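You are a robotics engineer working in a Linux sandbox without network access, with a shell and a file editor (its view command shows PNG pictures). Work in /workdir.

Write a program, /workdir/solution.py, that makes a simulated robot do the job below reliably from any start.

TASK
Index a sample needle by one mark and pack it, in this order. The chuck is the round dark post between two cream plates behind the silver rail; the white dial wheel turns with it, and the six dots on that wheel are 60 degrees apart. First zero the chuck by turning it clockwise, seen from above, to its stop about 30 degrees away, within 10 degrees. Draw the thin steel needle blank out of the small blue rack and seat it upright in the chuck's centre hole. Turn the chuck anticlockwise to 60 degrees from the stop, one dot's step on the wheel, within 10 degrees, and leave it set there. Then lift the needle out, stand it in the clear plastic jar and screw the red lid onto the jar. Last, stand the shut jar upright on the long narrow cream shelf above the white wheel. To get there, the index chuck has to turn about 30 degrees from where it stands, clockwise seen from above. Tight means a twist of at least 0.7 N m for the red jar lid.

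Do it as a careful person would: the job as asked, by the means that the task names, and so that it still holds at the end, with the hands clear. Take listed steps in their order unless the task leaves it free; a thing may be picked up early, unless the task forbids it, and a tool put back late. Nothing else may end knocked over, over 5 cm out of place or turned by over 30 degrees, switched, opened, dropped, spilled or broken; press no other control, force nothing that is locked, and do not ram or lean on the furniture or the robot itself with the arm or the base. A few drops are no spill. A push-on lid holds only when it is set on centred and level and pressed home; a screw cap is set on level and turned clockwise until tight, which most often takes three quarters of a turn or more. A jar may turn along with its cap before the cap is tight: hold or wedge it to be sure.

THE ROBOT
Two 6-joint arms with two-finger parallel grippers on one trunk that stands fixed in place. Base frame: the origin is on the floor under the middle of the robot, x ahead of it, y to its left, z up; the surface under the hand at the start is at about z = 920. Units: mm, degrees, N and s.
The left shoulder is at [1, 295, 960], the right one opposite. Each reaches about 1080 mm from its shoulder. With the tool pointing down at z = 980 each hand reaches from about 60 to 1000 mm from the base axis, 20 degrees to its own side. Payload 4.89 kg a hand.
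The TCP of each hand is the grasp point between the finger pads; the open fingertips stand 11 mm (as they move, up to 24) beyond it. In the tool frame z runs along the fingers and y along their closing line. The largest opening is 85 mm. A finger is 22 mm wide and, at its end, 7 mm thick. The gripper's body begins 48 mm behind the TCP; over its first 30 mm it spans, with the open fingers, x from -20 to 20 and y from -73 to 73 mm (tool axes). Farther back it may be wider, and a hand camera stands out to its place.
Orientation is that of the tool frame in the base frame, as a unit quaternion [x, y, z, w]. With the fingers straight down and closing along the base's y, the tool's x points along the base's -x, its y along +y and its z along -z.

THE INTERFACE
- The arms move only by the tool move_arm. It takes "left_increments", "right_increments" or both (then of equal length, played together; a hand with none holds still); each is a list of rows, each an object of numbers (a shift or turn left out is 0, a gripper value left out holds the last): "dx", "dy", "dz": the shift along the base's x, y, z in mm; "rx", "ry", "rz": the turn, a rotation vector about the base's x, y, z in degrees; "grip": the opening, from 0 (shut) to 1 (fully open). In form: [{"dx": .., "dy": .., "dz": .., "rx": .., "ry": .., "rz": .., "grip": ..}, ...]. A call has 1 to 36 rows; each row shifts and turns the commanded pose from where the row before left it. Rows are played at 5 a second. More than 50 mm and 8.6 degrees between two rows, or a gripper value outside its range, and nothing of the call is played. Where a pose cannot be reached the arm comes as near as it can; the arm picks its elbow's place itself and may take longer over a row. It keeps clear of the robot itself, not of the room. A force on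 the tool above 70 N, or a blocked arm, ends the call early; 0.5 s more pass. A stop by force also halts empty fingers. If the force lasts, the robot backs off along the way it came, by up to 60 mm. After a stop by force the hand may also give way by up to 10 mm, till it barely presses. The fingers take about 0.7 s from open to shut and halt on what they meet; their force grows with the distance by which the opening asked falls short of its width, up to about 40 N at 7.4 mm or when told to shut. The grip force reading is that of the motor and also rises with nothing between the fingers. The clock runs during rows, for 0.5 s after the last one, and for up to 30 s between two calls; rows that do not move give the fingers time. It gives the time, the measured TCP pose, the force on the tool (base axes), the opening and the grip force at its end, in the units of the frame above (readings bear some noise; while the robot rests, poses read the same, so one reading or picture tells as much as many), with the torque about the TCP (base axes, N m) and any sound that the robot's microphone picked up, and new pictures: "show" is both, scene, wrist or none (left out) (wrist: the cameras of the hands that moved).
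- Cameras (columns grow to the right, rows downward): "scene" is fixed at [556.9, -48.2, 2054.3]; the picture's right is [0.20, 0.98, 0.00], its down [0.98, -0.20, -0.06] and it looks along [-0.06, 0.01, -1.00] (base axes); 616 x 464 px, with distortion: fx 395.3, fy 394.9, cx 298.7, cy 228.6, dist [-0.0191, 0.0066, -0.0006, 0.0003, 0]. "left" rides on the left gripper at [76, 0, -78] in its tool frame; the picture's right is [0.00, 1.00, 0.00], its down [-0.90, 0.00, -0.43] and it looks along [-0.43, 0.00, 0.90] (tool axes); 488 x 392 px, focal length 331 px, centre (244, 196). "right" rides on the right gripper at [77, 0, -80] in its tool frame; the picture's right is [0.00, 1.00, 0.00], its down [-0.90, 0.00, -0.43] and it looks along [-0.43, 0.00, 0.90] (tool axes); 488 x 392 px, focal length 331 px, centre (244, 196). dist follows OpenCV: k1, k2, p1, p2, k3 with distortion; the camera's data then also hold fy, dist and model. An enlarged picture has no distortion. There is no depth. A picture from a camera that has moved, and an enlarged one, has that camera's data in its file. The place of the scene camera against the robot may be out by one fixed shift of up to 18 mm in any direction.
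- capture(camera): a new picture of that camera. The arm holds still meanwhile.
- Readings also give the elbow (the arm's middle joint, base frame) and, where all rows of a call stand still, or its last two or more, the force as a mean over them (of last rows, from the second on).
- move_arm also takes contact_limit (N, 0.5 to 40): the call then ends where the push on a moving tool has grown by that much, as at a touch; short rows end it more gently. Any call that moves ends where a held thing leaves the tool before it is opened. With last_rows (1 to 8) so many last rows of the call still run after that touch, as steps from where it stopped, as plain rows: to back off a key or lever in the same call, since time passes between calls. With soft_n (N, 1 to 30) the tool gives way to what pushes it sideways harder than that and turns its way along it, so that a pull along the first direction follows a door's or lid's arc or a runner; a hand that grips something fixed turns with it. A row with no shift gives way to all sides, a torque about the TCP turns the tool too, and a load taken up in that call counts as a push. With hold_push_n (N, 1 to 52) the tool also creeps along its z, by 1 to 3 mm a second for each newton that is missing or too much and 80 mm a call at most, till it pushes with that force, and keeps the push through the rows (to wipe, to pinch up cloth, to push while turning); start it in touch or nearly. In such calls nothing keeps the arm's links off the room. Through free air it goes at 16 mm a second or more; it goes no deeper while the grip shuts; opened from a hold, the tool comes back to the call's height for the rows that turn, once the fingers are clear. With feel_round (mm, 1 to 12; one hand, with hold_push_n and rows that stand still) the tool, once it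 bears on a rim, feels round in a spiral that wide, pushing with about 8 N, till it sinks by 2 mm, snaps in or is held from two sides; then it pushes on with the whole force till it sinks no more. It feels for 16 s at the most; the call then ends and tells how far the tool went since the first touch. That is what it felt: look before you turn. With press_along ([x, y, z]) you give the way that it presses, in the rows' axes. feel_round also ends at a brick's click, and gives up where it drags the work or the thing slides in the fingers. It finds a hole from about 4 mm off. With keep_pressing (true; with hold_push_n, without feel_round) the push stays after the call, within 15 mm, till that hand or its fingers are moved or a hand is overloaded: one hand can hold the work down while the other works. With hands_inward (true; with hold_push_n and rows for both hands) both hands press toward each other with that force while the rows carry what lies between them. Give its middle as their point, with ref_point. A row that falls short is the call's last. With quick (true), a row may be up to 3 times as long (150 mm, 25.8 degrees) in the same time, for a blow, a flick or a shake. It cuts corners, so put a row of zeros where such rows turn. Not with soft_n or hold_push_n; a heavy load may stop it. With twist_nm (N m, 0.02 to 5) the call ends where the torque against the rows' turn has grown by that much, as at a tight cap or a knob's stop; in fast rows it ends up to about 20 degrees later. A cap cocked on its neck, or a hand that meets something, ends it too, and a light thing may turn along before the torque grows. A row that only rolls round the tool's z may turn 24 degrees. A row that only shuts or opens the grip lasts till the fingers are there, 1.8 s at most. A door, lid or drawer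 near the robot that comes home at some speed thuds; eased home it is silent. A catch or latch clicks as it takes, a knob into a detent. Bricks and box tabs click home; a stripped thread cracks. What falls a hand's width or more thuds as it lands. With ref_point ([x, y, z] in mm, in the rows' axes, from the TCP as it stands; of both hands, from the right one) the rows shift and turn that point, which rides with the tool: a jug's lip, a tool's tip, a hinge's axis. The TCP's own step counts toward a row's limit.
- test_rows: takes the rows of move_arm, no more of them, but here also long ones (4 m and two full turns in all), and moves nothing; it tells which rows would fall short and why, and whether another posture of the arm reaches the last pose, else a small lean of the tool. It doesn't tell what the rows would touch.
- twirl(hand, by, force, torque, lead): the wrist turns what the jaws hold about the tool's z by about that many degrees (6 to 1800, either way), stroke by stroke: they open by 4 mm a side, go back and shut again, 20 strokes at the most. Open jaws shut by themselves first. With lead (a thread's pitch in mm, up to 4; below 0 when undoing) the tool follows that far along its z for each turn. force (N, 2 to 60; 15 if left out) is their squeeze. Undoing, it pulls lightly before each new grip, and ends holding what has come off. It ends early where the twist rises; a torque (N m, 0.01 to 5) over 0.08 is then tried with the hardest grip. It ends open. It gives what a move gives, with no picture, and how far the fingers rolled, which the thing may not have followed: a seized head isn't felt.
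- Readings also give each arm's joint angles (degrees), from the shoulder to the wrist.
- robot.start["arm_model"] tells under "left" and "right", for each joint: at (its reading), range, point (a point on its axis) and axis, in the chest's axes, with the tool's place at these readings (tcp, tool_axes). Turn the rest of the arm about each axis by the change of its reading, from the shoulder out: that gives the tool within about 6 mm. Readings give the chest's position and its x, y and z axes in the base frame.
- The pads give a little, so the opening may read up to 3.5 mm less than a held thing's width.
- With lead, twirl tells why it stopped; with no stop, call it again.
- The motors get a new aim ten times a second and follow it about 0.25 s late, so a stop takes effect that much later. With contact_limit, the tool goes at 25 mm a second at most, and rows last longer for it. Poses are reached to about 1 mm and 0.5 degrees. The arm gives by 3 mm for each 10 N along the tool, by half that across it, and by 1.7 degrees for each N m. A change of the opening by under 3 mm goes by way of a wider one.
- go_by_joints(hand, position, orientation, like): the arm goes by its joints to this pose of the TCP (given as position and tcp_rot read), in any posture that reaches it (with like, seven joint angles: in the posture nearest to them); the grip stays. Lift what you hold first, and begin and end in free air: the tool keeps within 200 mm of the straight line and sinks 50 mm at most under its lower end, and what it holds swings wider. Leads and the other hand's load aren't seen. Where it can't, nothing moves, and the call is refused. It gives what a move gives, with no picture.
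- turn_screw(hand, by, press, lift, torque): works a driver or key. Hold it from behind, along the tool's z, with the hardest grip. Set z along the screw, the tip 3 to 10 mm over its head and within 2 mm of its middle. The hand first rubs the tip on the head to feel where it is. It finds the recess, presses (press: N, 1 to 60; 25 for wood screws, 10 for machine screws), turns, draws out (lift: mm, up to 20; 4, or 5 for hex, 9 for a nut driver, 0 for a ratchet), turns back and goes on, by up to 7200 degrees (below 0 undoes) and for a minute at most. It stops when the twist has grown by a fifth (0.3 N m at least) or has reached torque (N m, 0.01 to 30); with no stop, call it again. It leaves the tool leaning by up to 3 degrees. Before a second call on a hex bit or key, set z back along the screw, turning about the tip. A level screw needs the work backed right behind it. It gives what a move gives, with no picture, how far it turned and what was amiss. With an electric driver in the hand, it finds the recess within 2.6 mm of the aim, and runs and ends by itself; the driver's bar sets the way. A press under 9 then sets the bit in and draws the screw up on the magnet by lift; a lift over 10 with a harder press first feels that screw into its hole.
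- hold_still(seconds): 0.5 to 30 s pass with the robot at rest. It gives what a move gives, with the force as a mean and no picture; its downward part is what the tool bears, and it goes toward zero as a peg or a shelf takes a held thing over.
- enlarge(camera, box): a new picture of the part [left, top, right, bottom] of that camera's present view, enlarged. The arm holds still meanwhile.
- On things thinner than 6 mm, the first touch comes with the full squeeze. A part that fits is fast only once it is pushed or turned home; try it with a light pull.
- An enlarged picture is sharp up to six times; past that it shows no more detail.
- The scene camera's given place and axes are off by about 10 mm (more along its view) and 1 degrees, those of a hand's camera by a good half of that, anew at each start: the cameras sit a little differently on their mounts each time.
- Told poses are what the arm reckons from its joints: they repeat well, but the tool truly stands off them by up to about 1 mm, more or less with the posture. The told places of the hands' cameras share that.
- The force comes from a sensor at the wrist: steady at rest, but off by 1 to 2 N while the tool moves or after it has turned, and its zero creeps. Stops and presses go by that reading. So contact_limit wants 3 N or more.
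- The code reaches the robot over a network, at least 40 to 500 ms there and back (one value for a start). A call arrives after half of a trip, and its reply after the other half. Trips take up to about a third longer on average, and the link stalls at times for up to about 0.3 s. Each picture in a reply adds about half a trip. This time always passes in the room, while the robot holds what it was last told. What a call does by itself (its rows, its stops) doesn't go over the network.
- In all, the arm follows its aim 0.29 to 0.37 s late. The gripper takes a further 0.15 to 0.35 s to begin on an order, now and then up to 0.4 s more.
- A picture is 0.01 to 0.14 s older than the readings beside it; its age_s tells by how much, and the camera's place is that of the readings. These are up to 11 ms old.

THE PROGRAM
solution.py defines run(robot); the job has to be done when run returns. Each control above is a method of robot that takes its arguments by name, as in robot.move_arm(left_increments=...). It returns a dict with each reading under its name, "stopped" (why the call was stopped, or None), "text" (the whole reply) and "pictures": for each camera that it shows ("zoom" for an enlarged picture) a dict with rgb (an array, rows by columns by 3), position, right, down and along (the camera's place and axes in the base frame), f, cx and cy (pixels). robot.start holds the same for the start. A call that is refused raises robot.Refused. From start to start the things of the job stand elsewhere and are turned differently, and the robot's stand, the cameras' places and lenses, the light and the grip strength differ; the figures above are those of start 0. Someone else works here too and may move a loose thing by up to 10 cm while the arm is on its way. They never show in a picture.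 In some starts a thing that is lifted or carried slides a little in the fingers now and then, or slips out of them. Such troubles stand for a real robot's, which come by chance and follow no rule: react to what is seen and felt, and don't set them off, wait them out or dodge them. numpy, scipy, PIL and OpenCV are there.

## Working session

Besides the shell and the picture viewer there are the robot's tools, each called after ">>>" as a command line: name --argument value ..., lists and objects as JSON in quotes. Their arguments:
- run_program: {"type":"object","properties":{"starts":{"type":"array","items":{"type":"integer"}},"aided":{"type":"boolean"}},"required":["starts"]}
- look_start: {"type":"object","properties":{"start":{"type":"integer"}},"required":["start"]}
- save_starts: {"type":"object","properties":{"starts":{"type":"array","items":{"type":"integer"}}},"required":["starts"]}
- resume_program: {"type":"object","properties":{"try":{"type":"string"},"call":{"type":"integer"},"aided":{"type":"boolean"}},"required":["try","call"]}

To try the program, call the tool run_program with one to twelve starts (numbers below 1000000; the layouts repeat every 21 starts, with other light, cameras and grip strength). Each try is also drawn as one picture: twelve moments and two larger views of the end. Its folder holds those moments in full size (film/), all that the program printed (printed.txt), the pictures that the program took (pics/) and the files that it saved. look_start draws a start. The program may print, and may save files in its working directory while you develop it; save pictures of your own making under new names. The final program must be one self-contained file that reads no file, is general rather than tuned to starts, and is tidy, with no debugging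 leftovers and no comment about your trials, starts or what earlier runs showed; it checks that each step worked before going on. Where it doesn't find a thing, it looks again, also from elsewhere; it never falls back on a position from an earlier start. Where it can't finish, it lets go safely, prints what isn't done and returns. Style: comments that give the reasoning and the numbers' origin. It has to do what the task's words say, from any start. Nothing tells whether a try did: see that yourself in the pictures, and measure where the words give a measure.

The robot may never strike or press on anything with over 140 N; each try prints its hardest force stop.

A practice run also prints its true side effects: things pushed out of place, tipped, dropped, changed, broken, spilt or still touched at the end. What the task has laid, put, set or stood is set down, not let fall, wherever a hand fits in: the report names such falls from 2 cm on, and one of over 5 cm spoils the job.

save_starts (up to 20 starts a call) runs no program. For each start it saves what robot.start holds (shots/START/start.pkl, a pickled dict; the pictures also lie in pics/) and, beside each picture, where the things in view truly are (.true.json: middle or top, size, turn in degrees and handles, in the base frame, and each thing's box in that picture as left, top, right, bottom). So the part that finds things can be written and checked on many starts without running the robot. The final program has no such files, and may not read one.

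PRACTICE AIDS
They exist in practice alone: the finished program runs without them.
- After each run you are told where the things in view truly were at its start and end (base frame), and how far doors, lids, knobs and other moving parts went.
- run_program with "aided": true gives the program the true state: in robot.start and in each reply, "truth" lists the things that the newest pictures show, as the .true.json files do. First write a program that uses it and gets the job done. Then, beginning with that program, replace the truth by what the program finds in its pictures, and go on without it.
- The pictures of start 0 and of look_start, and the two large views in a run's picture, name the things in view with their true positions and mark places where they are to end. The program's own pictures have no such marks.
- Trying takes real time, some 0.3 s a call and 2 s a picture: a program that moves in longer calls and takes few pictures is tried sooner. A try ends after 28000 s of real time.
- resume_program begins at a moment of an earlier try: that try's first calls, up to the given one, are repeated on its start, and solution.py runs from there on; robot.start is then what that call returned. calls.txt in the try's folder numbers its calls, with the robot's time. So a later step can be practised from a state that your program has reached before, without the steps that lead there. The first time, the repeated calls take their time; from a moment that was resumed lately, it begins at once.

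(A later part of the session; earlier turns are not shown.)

```bash
cd /workdir/dev; cat mk.sh; cat x1.py; cat p9_shim.py; cat p1_vision.py
```

```text
#!/bin/bash
cd /workdir/dev; cat p1_vision.py p2_hand.py p3_job.py > full.py
if [ "$1" = final ]; then cp full.py ../solution.py; else cat full.py p9_shim.py $1 > ../solution.py; fi
python3 -c "import ast;ast.parse(open('/workdir/solution.py').read())"; python3 -m pyflakes full.py 2>/dev/null; wc -l full.py

RESUME=('025_start2108',43)
SKIP=('find_machine','zero_chuck')
_i2=Job.__init__
def _j2(s,r):
    _i2(s,r);s.right.load=None;s.right.has_dropped=True
Job.__init__=_j2


# ==== DEV SHIM
import time as _time, traceback as _tb, pickle as _pk, functools as _ft
_run = run; JOBS = []; states = {}; RESUME = None; SKIP = ()
_init = Job.__init__
def _jinit(s, robot):
    if RESUME:
        robot.start['pictures'] = {c: robot.capture(camera=c)['pictures'][c] for c in ('left', 'right')}
        for k, v in _pk.load(open('/workdir/shots/0/start.pkl', 'rb')).items(): robot.start.setdefault(k, v)
    _init(s, robot)
    if RESUME and RESUME[0]:
        a, seen, hs = _pk.loads(_pk.load(open(f'/workdir/runs/{RESUME[0]}/state.pkl', 'rb'))[RESUME[1]])
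        s.__dict__.update(a); s.seen = {globals().get(k) or getattr(s, k): v for k, v in seen.items()}; s.left.__dict__.update(hs[0]); s.right.__dict__.update(hs[1])
    for k in SKIP: setattr(s, k, lambda: None)
    JOBS.append(s)
Job.__init__ = _jinit
def run(robot):
    np.set_printoptions(precision=1, suppress=True, linewidth=250)
    log = open('log.txt', 'w', buffering=1); T0 = _time.time(); n = [RESUME[1] if RESUME else 0]; last = {'r': robot.start}
    def P(*a): print(*a, file=log)
    def short(v):
        if isinstance(v, (tuple, list)): return '(' + ' '.join(short(x) for x in v) + ')'
        if isinstance(v, (float, np.floating)): return f'{v:.2f}'
        return ' '.join(str(v).split())
    class Proxy:
        start = robot.start; Refused = robot.Refused
        def __getattr__(s, name):
            def f(**k):
                n[0] += 1
                who = '>'.join(x.name for x in _tb.extract_stack() if x.name in Job.__dict__ and x.name != 'persist' or x.name in ('feel', 'twist', 'grip', 'release', 'settle'))
                who = '>'.join(who.split('>')[-2:])
                if JOBS:
                    j = JOBS[0]
                    states[n[0] - 1] = _pk.dumps(({a: b for a, b in j.__dict__.items() if a not in ('left', 'right', 'seen')}, {f.__name__: v for f, v in j.seen.items()},
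                        [{a: b for a, b in h.__dict__.items() if a not in ('link', 'camera')} for h in (j.left, j.right)]))
                    _pk.dump(states, open('state.pkl', 'wb'))
                r = getattr(robot, name)(**k)
                side = 'left' if 'left_increments' in k or k.get('hand') == 'left' else 'right'
                if name in ('capture', 'enlarge'): P(n[0], who, name)
                elif side + '_position' in r:
                    g = lambda q: short(np.array(r[side + '_' + q]))
                    extra = {a: b for a, b in r.items() if a in ('heard',) or 'went' in a or 'reach' in a or 'left the' in a}
                    P(n[0], f"{r['t']}s", who, side[0], g('position'), 'F' + g('wrist_force'), 'Mz', r[side + '_moment'][2], 'o' + g('opening'), 'j6', round(r[side + '_joint angles'][6]), (r['stopped'] or '').split(';')[0][:110], extra or '')
                for t in r.get('truth') or []:
                    if t['name'] in ('needle blank', 'needle jar', 'red jar lid', 'blue needle rack', 'index chuck'):
                        if 'right_position' in r: last['r'] = r
                        q = last['r']; Rm = Rotation.from_quat(q['right_tcp_rot']).as_matrix()
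                        w = np.r_[t['centre'], t.get('tilt') or t.get('now') or 0]; l = (w[:3] - q['right_position']) @ Rm
                        o = last.get(t['name'])
                        if o is None or (abs(w - o[0]).max() > 1.5 and abs(l - o[1]).max() > 1.6):
                            P('      TRUE', t['name'], w, t.get('yaw'), 'in tool ' + short(l) if np.linalg.norm(l) < 130 else ''); last[t['name']] = (w, l)
                        elif abs(w - o[0]).max() > 1.5: last[t['name']] = (w, o[1])
                        else: last[t['name']] = (o[0], l)
                return r
            return f
    def spy(name):
        f = globals()[name]
        @_ft.wraps(f)
        def g(*a, **k):
            t = _time.process_time(); r = f(*a, **k); t = _time.process_time() - t
            P('   ', name, short(r), f'[{t:.1f}s]' if t > .5 else ''); return r
        globals()[name] = g
    for name in list(globals()):
        if name.startswith(('find_', 'trace_', 'fit_')) and name not in ('find_red_round', 'find_bright_rods'): spy(name)
    def spym(name):
        f = getattr(Job, name)
        def g(*a, **k):
            r = f(*a, **k); P('   =', name, short(r)); return r
        setattr(Job, name, g)
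    for name in ('read_chuck', 'sight_needle', 'sight_tip', 'find_lid_on_rim', 'regrip_lid', 'sees_lid_over', 'find_fallen_needle', 'lid_is_hollow'):
        if hasattr(Job, name): spym(name)
    def init(s, *a): Exception.__init__(s, *a); P('!!! TROUBLE', *a)
    Trouble.__init__ = init
    try: _run(Proxy())
    finally: P('real', round(_time.time() - T0))
"""Index a sample needle by one mark and pack it.

The right hand does the work, because only it reaches over the chuck with its fingers straight down.
The left hand holds the jar while the lid is screwed on. Every thing is measured from close by just
before it is gripped, since it may have been moved, and every step is checked by sight or by feel.

Units are mm, degrees, N and N m, in the base frame unless a comment says otherwise.
"""
from contextlib import suppress

import cv2
import numpy as np
from scipy.ndimage import gaussian_filter1d, maximum_filter
from scipy.optimize import least_squares
from scipy.spatial.transform import Rotation

# Sizes of the things, measured in the hand cameras' pictures and by touch.
BENCH = 920.0                      # height of the bench, from the robot's description
CHUCK_TOP, CHUCK_RADIUS = BENCH + 119.0, 29.3
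BORE_RADIUS, BORE_DEPTH = 2.75, 40.0
SCREW_CIRCLE, SCREW_RADIUS = 18.0, 5.0     # three screws on the chuck's top show how it is turned
PLATE_TOP, PLATE_OFFSET = BENCH + 126.0, 57.0
RAIL_TOP = BENCH + 45.0
CHAIN_FRONT, BENCH_FRONT = 72.0, 330.0     # the bench is free between these distances from the rail's middle
SHELF_TOP = BENCH + 158.0          # the shelf is 400 by 80
NEEDLE_LENGTH, NEEDLE_RADIUS = 120.0, 1.5
RACK_SIZE = np.array([100.0, 40.0, 45.0])
RACK_HOLES, RACK_DEPTH = (-36.0, -12.0, 12.0, 36.0), 39.0
JAR_RADIUS, JAR_HEIGHT, JAR_FLOOR = 30.0, 148.0, 4.0
RING_RADIUS, RING_THICKNESS, RING_HEIGHT = 25.5, 2.0, 131.5     # the red ring round the jar's neck
LID_RADIUS, LID_THICKNESS = 25.5, 15.0
LID_HEIGHT = 144.0                 # middle of the tight lid over the jar's foot

TIGHT = 0.7                        # the twist that the task asks for
TRIES = 5                          # for each step

NEEDLE_CLARITY = 0.16              # trace_needle gives a needle 0.3 or more, and bare surfaces under 0.1
SCREW_CLARITY = 0.08               # read_screws gives the true screws about 0.2 or more

# The robot, from its description, and the places that it works from.
LEFT_SHOULDER, RIGHT_SHOULDER = np.array([0.0, 295.0, 960.0]), np.array([0.0, -295.0, 960.0])
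FULL_OPENING, CHUCK_OPENING, LID_OPENING, NEEDLE_OPENING = 85.0, 68.0, 72.0, 24.0
MOST_ROWS = 36
FINGERTIP = 24.0                   # how far the shut fingertips stand beyond the TCP
NEEDLE_HOLD = 11.0                 # the jar is deeper than the needle is long, so only its top is pinched
LID_HOLD, JAR_HOLD, SHELVING_HOLD = 25.0, 96.0, 110.0      # heights of the TCP over the gripped thing's foot
TRAVEL = BENCH + 310.0             # at this height of the TCP a held needle clears the jar by 29 mm
HANDOVER = np.array([430.0, -60.0, BENCH + 250.0])     # both hands reach this, and are clear of the jar there
LEFT_ASIDE = -45.0                 # shoulder angle at which the left arm is off the bench
MACHINE_LOOKOUTS = ((590.0, -50.0, 1280.0), (640.0, -80.0, 1300.0), (520.0, 0.0, 1280.0), (520.0, -150.0, 1300.0))
BENCH_LOOKOUTS = ((370.0, 0.0, 1310.0), (370.0, -180.0, 1310.0), (370.0, 170.0, 1310.0), (450.0, -60.0, 1270.0))

X, Y, Z = np.eye(3)


class Trouble(Exception):
    """A step did not go as it should."""


# ---------------------------------------------------------------- geometry

def unit(vector):
    return vector / np.linalg.norm(vector)


def turn(axis, degrees):
    return Rotation.from_rotvec(np.asarray(axis) * degrees, degrees=True).as_matrix()


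def swing(start, end):
    """The smallest rotation that takes one direction to another."""
    return Rotation.align_vectors([unit(end)], [unit(start)])[0].as_matrix()


def angle_of(rotation):
    return np.degrees(Rotation.from_matrix(rotation).magnitude())


def heading(degrees):
    """Level unit vector(s), anticlockwise from the base's x."""
    angle = np.radians(degrees)
    return np.stack([np.cos(angle), np.sin(angle), np.zeros_like(angle)], axis=-1)


def bearing(vector):
    return np.degrees(np.arctan2(vector[1], vector[0]))


def wrap(degrees, period=360.0):
    return (degrees + period / 2) % period - period / 2


def at_height(point, z):
    return np.array([point[0], point[1], z])


def apart(a, b):
    """Distance seen from above."""
    return np.hypot(a[0] - b[0], a[1] - b[1])


def tool(yaw=0.0, lean=0.0, roll=0.0):
    """Tool axes: fingers down, then leaned to point toward `yaw`. With no roll the camera trails."""
    return turn(Z, yaw) @ turn(Y, -lean) @ np.diag([-1.0, 1.0, -1.0]) @ turn(Z, roll)


def sideways_tool(point):
    """Axes of the left hand as it reaches for a point from the side: nearly level, camera on top."""
    return tool(bearing(point - LEFT_SHOULDER) - 8, 83, 180)


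def level_grid(middle, reach, step, yaw=0.0):
    """A square of points in a level plane; the first index runs along `yaw`, the second to its left."""
    span = np.arange(-reach, reach + step / 2, step)
    return middle + span[:, None, None] * heading(yaw) + span[None, :, None] * heading(yaw + 90.0)


# ---------------------------------------------------------------- pictures

class View:
    """A hand camera's picture. `mount` corrects the told camera: a shift and a turn in its own axes."""

    def __init__(self, picture, mount=(0.0,) * 6):
        told = np.column_stack([picture[name] for name in ("right", "down", "along")])
        self.picture = picture
        self.origin = picture["position"] + told @ mount[:3]
        self.axes = told @ turn(mount[3:], 1.0)
        self.focal, self.centre = picture["f"], np.array([picture["cx"], picture["cy"]])

    def project(self, points):
        local = (points - self.origin) @ self.axes
        return self.centre + self.focal * local[..., :2] / np.maximum(local[..., 2:], 1e-3)

    def on_level(self, pixel, z):
        """The point at height z that a pixel shows."""
        ray = self.axes @ np.append((pixel - self.centre) / self.focal, 1.0)
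        return self.origin + ray * (z - self.origin[2]) / ray[2]

    def pixel_size(self, point):
        return np.linalg.norm(point - self.origin) / self.focal

    def sample(self, image, points, outside=0.0):
        """The image's values at a two-way array of points. Pixel middles lie at half numbers."""
        pixels = np.clip(self.project(points) - 0.5, -9, 9999).astype(np.float32)
        return cv2.remap(image, pixels, None, cv2.INTER_LINEAR, borderValue=outside)

    def colours(self):
        return cv2.split(cv2.GaussianBlur(np.asarray(self.picture["rgb"], np.float32), (0, 0), 0.7))

    def shade(self):
        """Log brightness, so that contrasts don't depend on the light; the 12 tames grain in the dark."""
        return np.log(sum(self.colours()) / 3 + 12)

    def paleness(self):
        """0 for the dark bench, which fills most of any picture, and 1 for the brightest things."""
        grey = sum(self.colours()) / 3
        dark, bright = np.percentile(grey, [40, 96])
        return np.clip((grey - dark) / max(bright - dark, 30), 0, 1).astype(np.float32)

    def redness(self):
        red, green, blue = self.colours()
        return np.clip((red - np.maximum(green, blue)) / (red + 30) / 0.3, 0, 1)

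    def blueness(self):
        red, green, blue = self.colours()
        return (blue - (2 * red + green) / 3) / (blue + 30)


def band_mean(image, step, inner, outer):
    """For each cell of a plan, the mean between two radii round it."""
    size = int(outer / step) + 1
    radius = np.hypot(*np.mgrid[-size:size + 1, -size:size + 1]) * step
    kernel = ((radius >= inner) & (radius <= outer)).astype(np.float32)
    return cv2.filter2D(image, -1, kernel / kernel.sum())


def patch_mean(image, step, offset, size):
    """For each cell of a plan, the mean over a rectangle that lies `offset` from it."""
    blurred = cv2.blur(image, tuple(int(side / step) | 1 for side in size[::-1]))
    return np.roll(blurred, [-round(part / step) for part in offset], (0, 1))


def peak(score):
    return np.unravel_index(np.argmax(score), score.shape)


def peaks(score, spacing, count):
    cells = np.argwhere(score == maximum_filter(score, spacing))
    return [tuple(cell) for cell in cells[np.argsort(-score[tuple(cells.T)])[:count]]]


def falling_edge(view, image, middle, inner, outer):
    """On 72 spokes from `middle`: where the image falls most steeply, and by how much."""
    radii = np.linspace(inner, outer, 61)
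    spokes = middle + heading(np.arange(0.0, 360, 5))[:, None] * radii[:, None]
    fall = -gaussian_filter1d(view.sample(image, spokes, np.nan), 2.0, axis=1, order=1, mode="nearest")
    fall = np.nan_to_num(fall)
    return spokes[np.arange(72), fall.argmax(axis=1)], fall.max(axis=1)


def find_shelf(view):
    """Middle of the shelf's top and the machine's yaw: a pale 400 by 80 strip with dark round it."""
    pale, step, best = view.paleness(), 2.0, (0.45, None)
    for yaw in np.arange(-20.0, 20.5, 1.0):
        grid = level_grid(view.on_level(view.centre, SHELF_TOP), 420, step, yaw)
        plan = view.sample(pale, grid)
        # The far edge is sharp. The near one runs into the shelf's front face, so that band lies farther off.
        score = (0.6 * patch_mean(plan, step, (0, 0), (76, 390)) + 0.4 * patch_mean(plan, step, (34, 0), (10, 390))
                 - 0.5 * patch_mean(plan, step, (46, 0), (10, 390)) - 0.3 * patch_mean(plan, step, (-74, 0), (10, 390))
                 - 0.1 * sum(patch_mean(plan, step, (0, end), (70, 12)) for end in (-212, 212)))
        if score.max() > best[0]:
            best = score.max(), (grid[peak(score)], yaw)
    return best[1]


def find_plate_pairs(view, yaw):
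    """Likely places of the chuck, best first: between two pale bars 70 long that end side by side."""
    step = 2.0
    grid = level_grid(view.on_level(view.centre, PLATE_TOP), 400, step, yaw)
    plan = view.sample(view.paleness(), grid)
    bars = [patch_mean(plan, step, (0, side * PLATE_OFFSET), (66, 10))
            - 0.4 * patch_mean(plan, step, (46, side * PLATE_OFFSET), (14, 10))
            - 0.4 * patch_mean(plan, step, (0, side * (PLATE_OFFSET + 36)), (66, 10))
            - 0.3 * patch_mean(plan, step, (-45, 0), (14, 40)) for side in (-1, 1)]
    return [at_height(grid[cell], CHUCK_TOP) for cell in peaks(np.minimum(*bars), 31, 3)]


def find_rail(view, chuck, yaw):
    """Middle of the silver rail in front of the chuck."""
    line = at_height(chuck, RAIL_TOP) - np.arange(70.0, 160.0)[:, None] * heading(yaw)
    across = np.arange(-30.0, 31.0, 5.0)[:, None] * heading(yaw + 90)
    pale = view.sample(view.paleness(), line[:, None] + across).mean(axis=1)
    return line[np.argmax(np.convolve(pale, np.hanning(70), "same"))]


def read_screws(view, bore):
    """The screws' bearing from the bore (it repeats every 120), and how well the weakest stands out."""
    bearings, spokes, shade = np.arange(360.0), heading(np.arange(0.0, 360, 15)), view.shade()
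    heads = (bore + SCREW_CIRCLE * heading(bearings))[:, None]
    inside, outside, beyond = (view.sample(shade, heads + spokes * (SCREW_RADIUS + d)) for d in (-0.8, 0.8, 2.4))
    # A head has an edge all round it and plain metal beyond; the root keeps one glint from counting much.
    edge = (np.sqrt(abs(inside - outside)) - np.sqrt(abs(outside - beyond))).mean(axis=1)
    edge = gaussian_filter1d(edge, 2.0, mode="wrap").reshape(3, 120)
    best = edge.sum(axis=0).argmax()
    return float(best), edge[:, best].min()


def find_bore(view, near, reach):
    """The chuck's hole: a black spot with three screws round it."""
    step, shade = 0.4, view.shade()
    grid = level_grid(near, reach + 6, step)
    plan = view.sample(shade, grid, float(np.median(shade)))
    spot = band_mean(plan, step, BORE_RADIUS + 0.8, BORE_RADIUS + 2.4) - band_mean(plan, step, 0, BORE_RADIUS - 0.5)
    best = (SCREW_CLARITY, None)
    for cell in peaks(spot, 15, 12):
        rim, _ = falling_edge(view, -shade, grid[cell], 1.2, 4.4)
        fit = least_squares(lambda p: np.hypot(*(rim[:, :2] - p[:2]).T) - p[2], [*grid[cell][:2], BORE_RADIUS],
                            loss="cauchy", f_scale=0.15)
        bore = at_height(fit.x, near[2])
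        clarity = read_screws(view, bore)[1]
        if abs(fit.x[2] - BORE_RADIUS) < 0.7 and np.median(abs(fit.fun)) < 0.25 and clarity > best[0]:
            best = clarity, bore
    return best[1]


def fit_mount(sights):
    """The camera's true seat on the hand, and the bore, from (picture, pixel of the bore) pairs.

    Each term is divided by its expected error: the mount's as the robot's description gives it,
    1 mm for the chuck's height and 0.3 mm for the told pose of the hand.
    """
    def misfit(guess):
        mount, bore = guess[:6], guess[6:]
        terms = [mount[:3] / 4.0, mount[3:] / 0.4, [bore[2] - CHUCK_TOP]]
        for picture, pixel in sights:
            view = View(picture, mount)
            terms.append((view.project(bore) - pixel) * view.pixel_size(bore) / 0.3)
        return np.concatenate(terms)

    picture, pixel = sights[-1]
    fit = least_squares(misfit, np.append(np.zeros(6), View(picture).on_level(pixel, CHUCK_TOP)))
    return fit.x[:6], fit.x[6:], 0.3 * abs(fit.fun[7:]).max()


def find_red_round(view, near, reach, radius, thickness, hollow):
    """Middle of a level red disc or ring whose middle is at the height of `near`."""
    step, red = 1.0, view.redness()
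    grid = level_grid(near, reach + radius + 12, step)
    plan = view.sample(red, grid)
    if hollow:
        score = band_mean(plan, step, radius - 3, radius) - np.maximum(
            band_mean(plan, step, radius - 9, radius - 5), band_mean(plan, step, radius + 2, radius + 6))
    else:
        score = band_mean(plan, step, 0, radius) - band_mean(plan, step, radius + 3, radius + 10)
    for cell in peaks(score, 21, 3):
        if score[cell] < (0.2 if hollow else 0.45):
            break
        rim, fall = falling_edge(view, red, grid[cell], radius - 5, radius + 4 + thickness / 2)
        rim = rim[fall > 0.2 * np.percentile(fall, 80)]

        def misfit(guess):
            # The outline is that of the upper or the lower edge, each as the camera sees it on this level.
            gaps = []
            for rise in (-thickness / 2, thickness / 2):
                scale = 1 / (1 - rise / (view.origin[2] - near[2]))
                seen = view.origin[:2] + (guess[:2] - view.origin[:2]) * scale
                gaps.append(np.hypot(*(rim[:, :2] - seen).T) - guess[2] * scale)
            return np.minimum(*gaps)

        fit = least_squares(misfit, [*grid[cell][:2], radius], loss="cauchy", f_scale=0.4)
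        # Blur spreads the red outward by up to three pixels.
        if np.sum(abs(fit.fun) < 1.0) >= 42 and -1.5 < fit.x[2] - radius < 1.0 + 3 * view.pixel_size(grid[cell]):
            return at_height(fit.x, near[2])
    return None


def find_open_jar(view, near, reach):
    """The jar's foot. The clear plastic hardly shows, so it is found by the red ring on its neck."""
    ring = find_red_round(view, at_height(near, BENCH + RING_HEIGHT), reach, RING_RADIUS, RING_THICKNESS, True)
    return None if ring is None else at_height(ring, BENCH)


def find_shut_jar(view, near, reach):
    lid = find_red_round(view, at_height(near, BENCH + LID_HEIGHT), reach, LID_RADIUS, LID_THICKNESS, False)
    return None if lid is None else at_height(lid, BENCH)


def find_lid(view, near, reach):
    lid = find_red_round(view, at_height(near, BENCH + LID_THICKNESS / 2), reach, LID_RADIUS, LID_THICKNESS, False)
    return None if lid is None else at_height(lid, BENCH)


def find_lying_jar(view, near, reach):
    """(x, y, bearing of the lid) of the shut jar on its side: a red bar across the end of a pale one."""
    step, red, shade = 3.0, view.redness(), view.shade()
    grid = level_grid(at_height(near, BENCH + JAR_RADIUS), reach + 70, step)
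    best = (0.25, None)
    for cell in peaks(band_mean(view.sample(red, grid), step, 0, 20), 21, 3):
        for yaw in np.arange(-180.0, 180, 2.5):
            around = level_grid(grid[cell] - 66 * heading(yaw), 120, step, yaw)
            reds, shades = view.sample(red, around), view.sample(shade, around, float(np.median(shade)))
            lid = patch_mean(reds, step, (69, 0), (12, 45)) - patch_mean(reds, step, (0, 0), (80, 50))
            # Both of the body's long sides must stand out from what lies beside them.
            sides = [patch_mean(np.tanh(3 * (shades - np.roll(shades, -side * 4, 1))), step, (-15, side * 24), (100, 6))
                     for side in (-1, 1)]
            score = np.maximum(lid, 0) * sum(sides) / 2
            if score.max() > best[0]:
                best = score.max(), np.array([*around[peak(score)][:2], yaw])
    return best[1]


def find_rack(view, near, reach):
    """(x, y, yaw) of the rack: a box of its size is fitted to the outline of a blue patch."""
    blue = cv2.morphologyEx((view.blueness() > 0.27).astype(np.uint8), cv2.MORPH_CLOSE, np.ones((5, 5)))
    # Opening takes off the needle, which mirrors the rack's blue.
    blue = cv2.morphologyEx(blue, cv2.MORPH_OPEN, cv2.getStructuringElement(cv2.MORPH_ELLIPSE, (7, 7)))
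    corners = np.array([[x, y, z] for x in (-0.5, 0.5) for y in (-0.5, 0.5) for z in (0, 1)]) * RACK_SIZE
    ways = heading(np.arange(0.0, 360, 7.5))[:, :2].T
    outlines = cv2.findContours(blue, cv2.RETR_EXTERNAL, cv2.CHAIN_APPROX_NONE)[0]
    for outline in sorted(outlines, key=cv2.contourArea, reverse=True)[:4]:
        pixels = outline[:, 0] + 0.5
        first = view.on_level(pixels.mean(axis=0), BENCH + RACK_SIZE[2] / 2)
        if apart(first, near) > reach:
            continue
        extent = (pixels @ ways).max(axis=0) + 0.5

        def misfit(pose):
            seen = view.project(at_height(pose, BENCH) + corners @ turn(Z, pose[2]).T)
            return ((seen @ ways).max(axis=0) - extent) * view.pixel_size(first)

        fit = min((least_squares(misfit, [*first[:2], yaw], loss="soft_l1") for yaw in (-60, 0, 60)),
                  key=lambda result: result.cost)
        if np.mean(abs(fit.fun)) < 2.5:
            return np.array([*fit.x[:2], wrap(fit.x[2], 180)])
    return None


def trace_needle(view, start, end, start_play, end_play):
    """Look for the needle near a line, as two edges 3 mm apart that keep straight.

    Gives the two ends, shifted across the line of sight onto the needle, and how well it stands out.
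    Bare steel mirrors its surroundings, so edges of either sign count.
    """
    step, rows = 0.1, 60
    across = unit(np.cross(end - start, start - view.origin))
    half = int((max(start_play, end_play) + 4) / step)
    along = np.linspace(0, 1, rows)
    strip = start + along[:, None, None] * (end - start) + (np.arange(-half, half + 1) * step)[:, None] * across
    slope = gaussian_filter1d(view.sample(view.shade(), strip, np.nan), 1.2, axis=1, order=1)
    edge = np.sqrt(abs(np.nan_to_num(slope)) / step)
    width = round(NEEDLE_RADIUS / step)
    pair = np.minimum(np.roll(edge, width, axis=1), np.roll(edge, -width, axis=1))
    firsts, lasts = (np.arange(-int(play / step), int(play / step) + 1) for play in (start_play, end_play))
    cells = np.rint(firsts[:, None, None] * (1 - along) + lasts[:, None] * along).astype(int) + half
    score = np.minimum(pair, 0.9)[np.arange(rows), cells].mean(axis=2)
    i, j = peak(score)
    return start + firsts[i] * step * across, end + lasts[j] * step * across, score[i, j] - np.median(score)


def find_tip(view, pinch, tip):
    """Pixel of the held needle's lower end, seen against the plain rail. It is expected near `tip`."""
    way = unit(tip - pinch)
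    start, end, clarity = trace_needle(view, pinch + 25 * way, tip - 15 * way, 2.0, 4.0)
    if clarity < NEEDLE_CLARITY:
        return None
    across = unit(np.cross(end - start, start - view.origin))
    line = end + np.arange(-15.0, 55.0, 0.2)[:, None] * unit(end - start)
    shade = view.sample(view.shade(), line[:, None] + np.array([-3.5, -0.3, 0.3, 3.5])[:, None] * across, np.nan)
    darker = np.nan_to_num(np.exp(shade) @ [1, -1, -1, 1])
    return view.project(line[np.argmax(np.cumsum(darker - np.percentile(darker, 90) / 2))])


def find_bright_rods(view, near, reach):
    """(x, y, yaw) of the thin bright lines that could be a lying needle, the likeliest first."""
    shade = view.shade()
    grid = level_grid(at_height(near, BENCH + NEEDLE_RADIUS), reach + NEEDLE_LENGTH / 2, 1.0)
    ridges = cv2.morphologyEx(view.sample(shade, grid, 9.0), cv2.MORPH_TOPHAT, np.ones((7, 7))) > 0.3
    pieces = cv2.HoughLinesP(ridges.astype(np.uint8), 1, np.radians(0.5), 40, minLineLength=45, maxLineGap=5)
    along, offsets, rods = np.arange(-170.0, 171.0), np.arange(-5.0, 5.1, 0.5), []
    for column, row, last_column, last_row in [] if pieces is None else pieces.reshape(-1, 4):
        start, end = grid[row, column], grid[last_row, last_column]
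        for _ in range(3):
            # Follow the piece as far as it outshines both of its sides, and centre it on that stretch.
            line = (start + end) / 2 + along[:, None] * unit(end - start)
            across = np.cross(Z, unit(end - start))
            strip = view.sample(shade, line[:, None] + offsets[:, None] * across, np.nan)
            shine = np.maximum(np.nan_to_num(strip - strip[:, [0, -1]].max(axis=1, keepdims=True)), 0)
            gain = np.cumsum(np.minimum(shine[:, 7:14].max(axis=1), 0.6) - 0.25)
            first, last = gain[:170].argmin(), 171 + gain[171:].argmax()
            weights = shine[first:last + 1].sum(axis=1) + 1e-3
            drift = np.polyfit(along[first:last + 1], shine[first:last + 1] @ offsets / weights, 1, w=weights)
            start, end = (line[place] + np.polyval(drift, along[place]) * across for place in (first, last))
        # Part of it may be hidden, and a raised end makes it seem longer or shorter.
        if 0.6 < (last - first) / NEEDLE_LENGTH < 1.2 and gain[last] - gain[first] > 0.2 * (last - first):
            rods.append((gain[last] - gain[first], np.array([*(start + end)[:2] / 2, wrap(bearing(end - start), 180)])))
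    return [rod for _, rod in sorted(rods, key=lambda entry: -entry[0])]
```

```bash
cd /workdir/dev; cat p2_hand.py
```

```text
# ---------------------------------------------------------------- the hands

class Link:
    """The robot and its newest readings."""

    def __init__(self, robot):
        self.robot, self.readings = robot, robot.start

    def call(self, control, **arguments):
        try:
            reply = getattr(self.robot, control)(**arguments)
        except self.robot.Refused as refusal:
            raise Trouble(f"the robot refused {control}: {refusal}") from None
        if "left_position" in reply:
            self.readings = reply
        return reply


def steps(shift, rotation, pace):
    """Equal rows for a shift and a turn, of at most `pace` mm and 7.5 degrees."""
    spin = Rotation.from_matrix(rotation).as_rotvec(degrees=True)
    count = int(max(np.linalg.norm(shift) / pace, np.linalg.norm(spin) / 7.5)) + 1
    return [np.append(shift, spin) / count] * count


class Hand:
    def __init__(self, link, side):
        self.link, self.side = link, side
        self.mount = np.zeros(6)
        self.load = None           # width of the thing that the hand carries
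        self.picked_at = None      # the pose at which it was picked up
        self.has_dropped = False
        picture = link.robot.start["pictures"][side]
        self.camera = dict(picture, position=self.to_tool(picture["position"]),
                           **{name: picture[name] @ self.axes for name in ("right", "down", "along")})

    def read(self, name):
        return np.array(self.link.readings[f"{self.side}_{name}"], float)

    @property
    def position(self):
        return self.read("position")

    @property
    def axes(self):
        return Rotation.from_quat(self.read("tcp_rot")).as_matrix()

    def to_tool(self, point):
        return (point - self.position) @ self.axes

    def to_base(self, point):
        return self.position + self.axes @ point

    def play(self, rows, opening=None, **options):
        """Play rows of shift and turn, then one at rest for the arm's lag. True if they were stopped."""
        rows = [dict(zip(("dx", "dy", "dz", "rx", "ry", "rz"), map(float, row))) for row in [*rows, [0]]]
        if opening is not None:
            rows[0]["grip"] = opening / FULL_OPENING
        for first in range(0, len(rows), MOST_ROWS):
            reply = self.link.call("move_arm", **{f"{self.side}_increments": rows[first:first + MOST_ROWS]}, **options)
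            if self.load is not None and not self.spans(self.load):
                self.load, self.has_dropped = None, True
                raise Trouble(f"what the {self.side} hand held has slipped out")
            if reply["stopped"] is not None:
                return True
        return False

    def go(self, position, axes=None, pace=35.0, draw=None, **options):
        """Move straight to a pose and make sure of being there. `draw` is a slow shift that comes first."""
        axes = self.axes if axes is None else axes
        rows, start = ([], self.position) if draw is None else (steps(draw, np.eye(3), 10.0), self.position + draw)
        if self.play(rows + steps(position - start, axes @ self.axes.T, pace), **options):
            raise Trouble(f"the {self.side} hand met something on its way")
        if np.linalg.norm(position - self.position) > 5 or angle_of(axes @ self.axes.T) > 3:
            raise Trouble(f"the {self.side} hand can't reach {position.round()}")

    def settle(self, point, target):
        """Bring a point of the tool frame plumb over a target. The joints stick within about 0.4 mm."""
        for _ in range(4):
            if apart(self.to_base(point), target) > 0.5:
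                self.play([0.8 * at_height(target - self.to_base(point), 0) - 2.5 * Z])

    def feel(self, shift, pace=2.0, force=4.0):
        """Move until something is touched; True if so. At 2 mm a row the arm's lag adds 10 N at most."""
        return self.play(steps(shift, np.eye(3), pace), contact_limit=force)

    def twist(self, degrees, pace, **options):
        """Turn about the vertical, by `pace` degrees a row. True if that was stopped."""
        count = int(abs(degrees) / pace) + 1
        return self.play([[0, 0, 0, 0, 0, degrees / count]] * count, **options)

    def rise(self, height=TRAVEL):
        """Go straight up, and let the fingers point down."""
        if self.position[2] < height - 3:
            self.go(at_height(self.position, height), swing(self.axes[:, 2], -Z) @ self.axes)

    def back_off(self, distance):
        self.go(self.to_base(-distance * Z), pace=20.0)

    def spans(self, width):
        """Whether the fingers are shut on a thing so wide. The pads give by up to 3.5 mm."""
        return max(width - 5.0, 1.2) < self.read("opening") < width + 2.5

    def grip(self, width, name):
        self.play([[0], [0]], opening=0.0)
        if not self.spans(width):
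            self.release(min(width + 14, FULL_OPENING))
            raise Trouble(f"the {self.side} hand missed the {name}")

    def pick(self, width, name):
        self.grip(width, name)
        self.load, self.picked_at = width, (self.position, self.axes)

    def release(self, opening):
        self.load = None
        self.play([[0], [0]], opening=opening)

    def loosen(self):
        """Let go of whatever the fingers are shut on, with little spread."""
        if self.read("grip_force") > 10 and self.read("opening") > 1:
            self.release(min(self.read("opening") + 9, FULL_OPENING))

    def put_back(self):
        """Set the load down where it was picked up."""
        position, axes = self.picked_at
        self.go(at_height(self.position, max(self.position[2], TRAVEL)))
        self.go(at_height(position, TRAVEL), axes)
        self.feel(position - self.position, pace=4.0)
        self.loosen()

    def look(self):
        return View(self.link.call("capture", camera=self.side)["pictures"][self.side], self.mount)

    def close_up(self, point, size):
        """An enlarged picture, about `size` mm high, round a point."""
        view = View(dict(self.camera, position=self.to_base(self.camera["position"]),
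                         **{name: self.axes @ self.camera[name] for name in ("right", "down", "along")}), self.mount)
        half = view.centre * min(size / view.pixel_size(point) / 2 / view.centre[1], 1.0)
        middle = np.clip(view.project(point), half, 2 * view.centre - half)
        box = [int(round(edge)) for edge in (*(middle - half), *(middle + half))]
        return View(self.link.call("enlarge", camera=self.side, box=box)["pictures"]["zoom"], self.mount)

    def pose_at(self, joints):
        """The tool's pose at these joint angles, by the arm's model."""
        start = self.link.robot.start
        model = start["arm_model"][self.side]
        position, axes = np.array(model["tcp"]), np.transpose(model["tool_axes"])
        for angle, at, point, axis in reversed(list(zip(joints, model["at"], model["point"], model["axis"]))):
            bend = turn(axis, angle - at)
            position, axes = point + bend @ (position - point), bend @ axes
        chest = np.transpose(start["chest axes"])
        return start["chest position"] + chest @ position, chest @ axes

    def take_posture(self, joints):
        """Move all joints evenly to these angles, so that the whole arm's way is known beforehand."""
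        now = self.read("joint angles")
        poses = [self.pose_at(between) for between in np.linspace(now, joints, int(abs(joints - now).max() / 4.5) + 2)]
        rows = [np.append(there - here, Rotation.from_matrix(after @ before.T).as_rotvec(degrees=True))
                for (here, before), (there, after) in zip(poses, poses[1:])]
        if self.play(rows) or abs(self.read("joint angles") - joints).max() > 15:
            raise Trouble(f"the {self.side} arm did not come to its posture")
```

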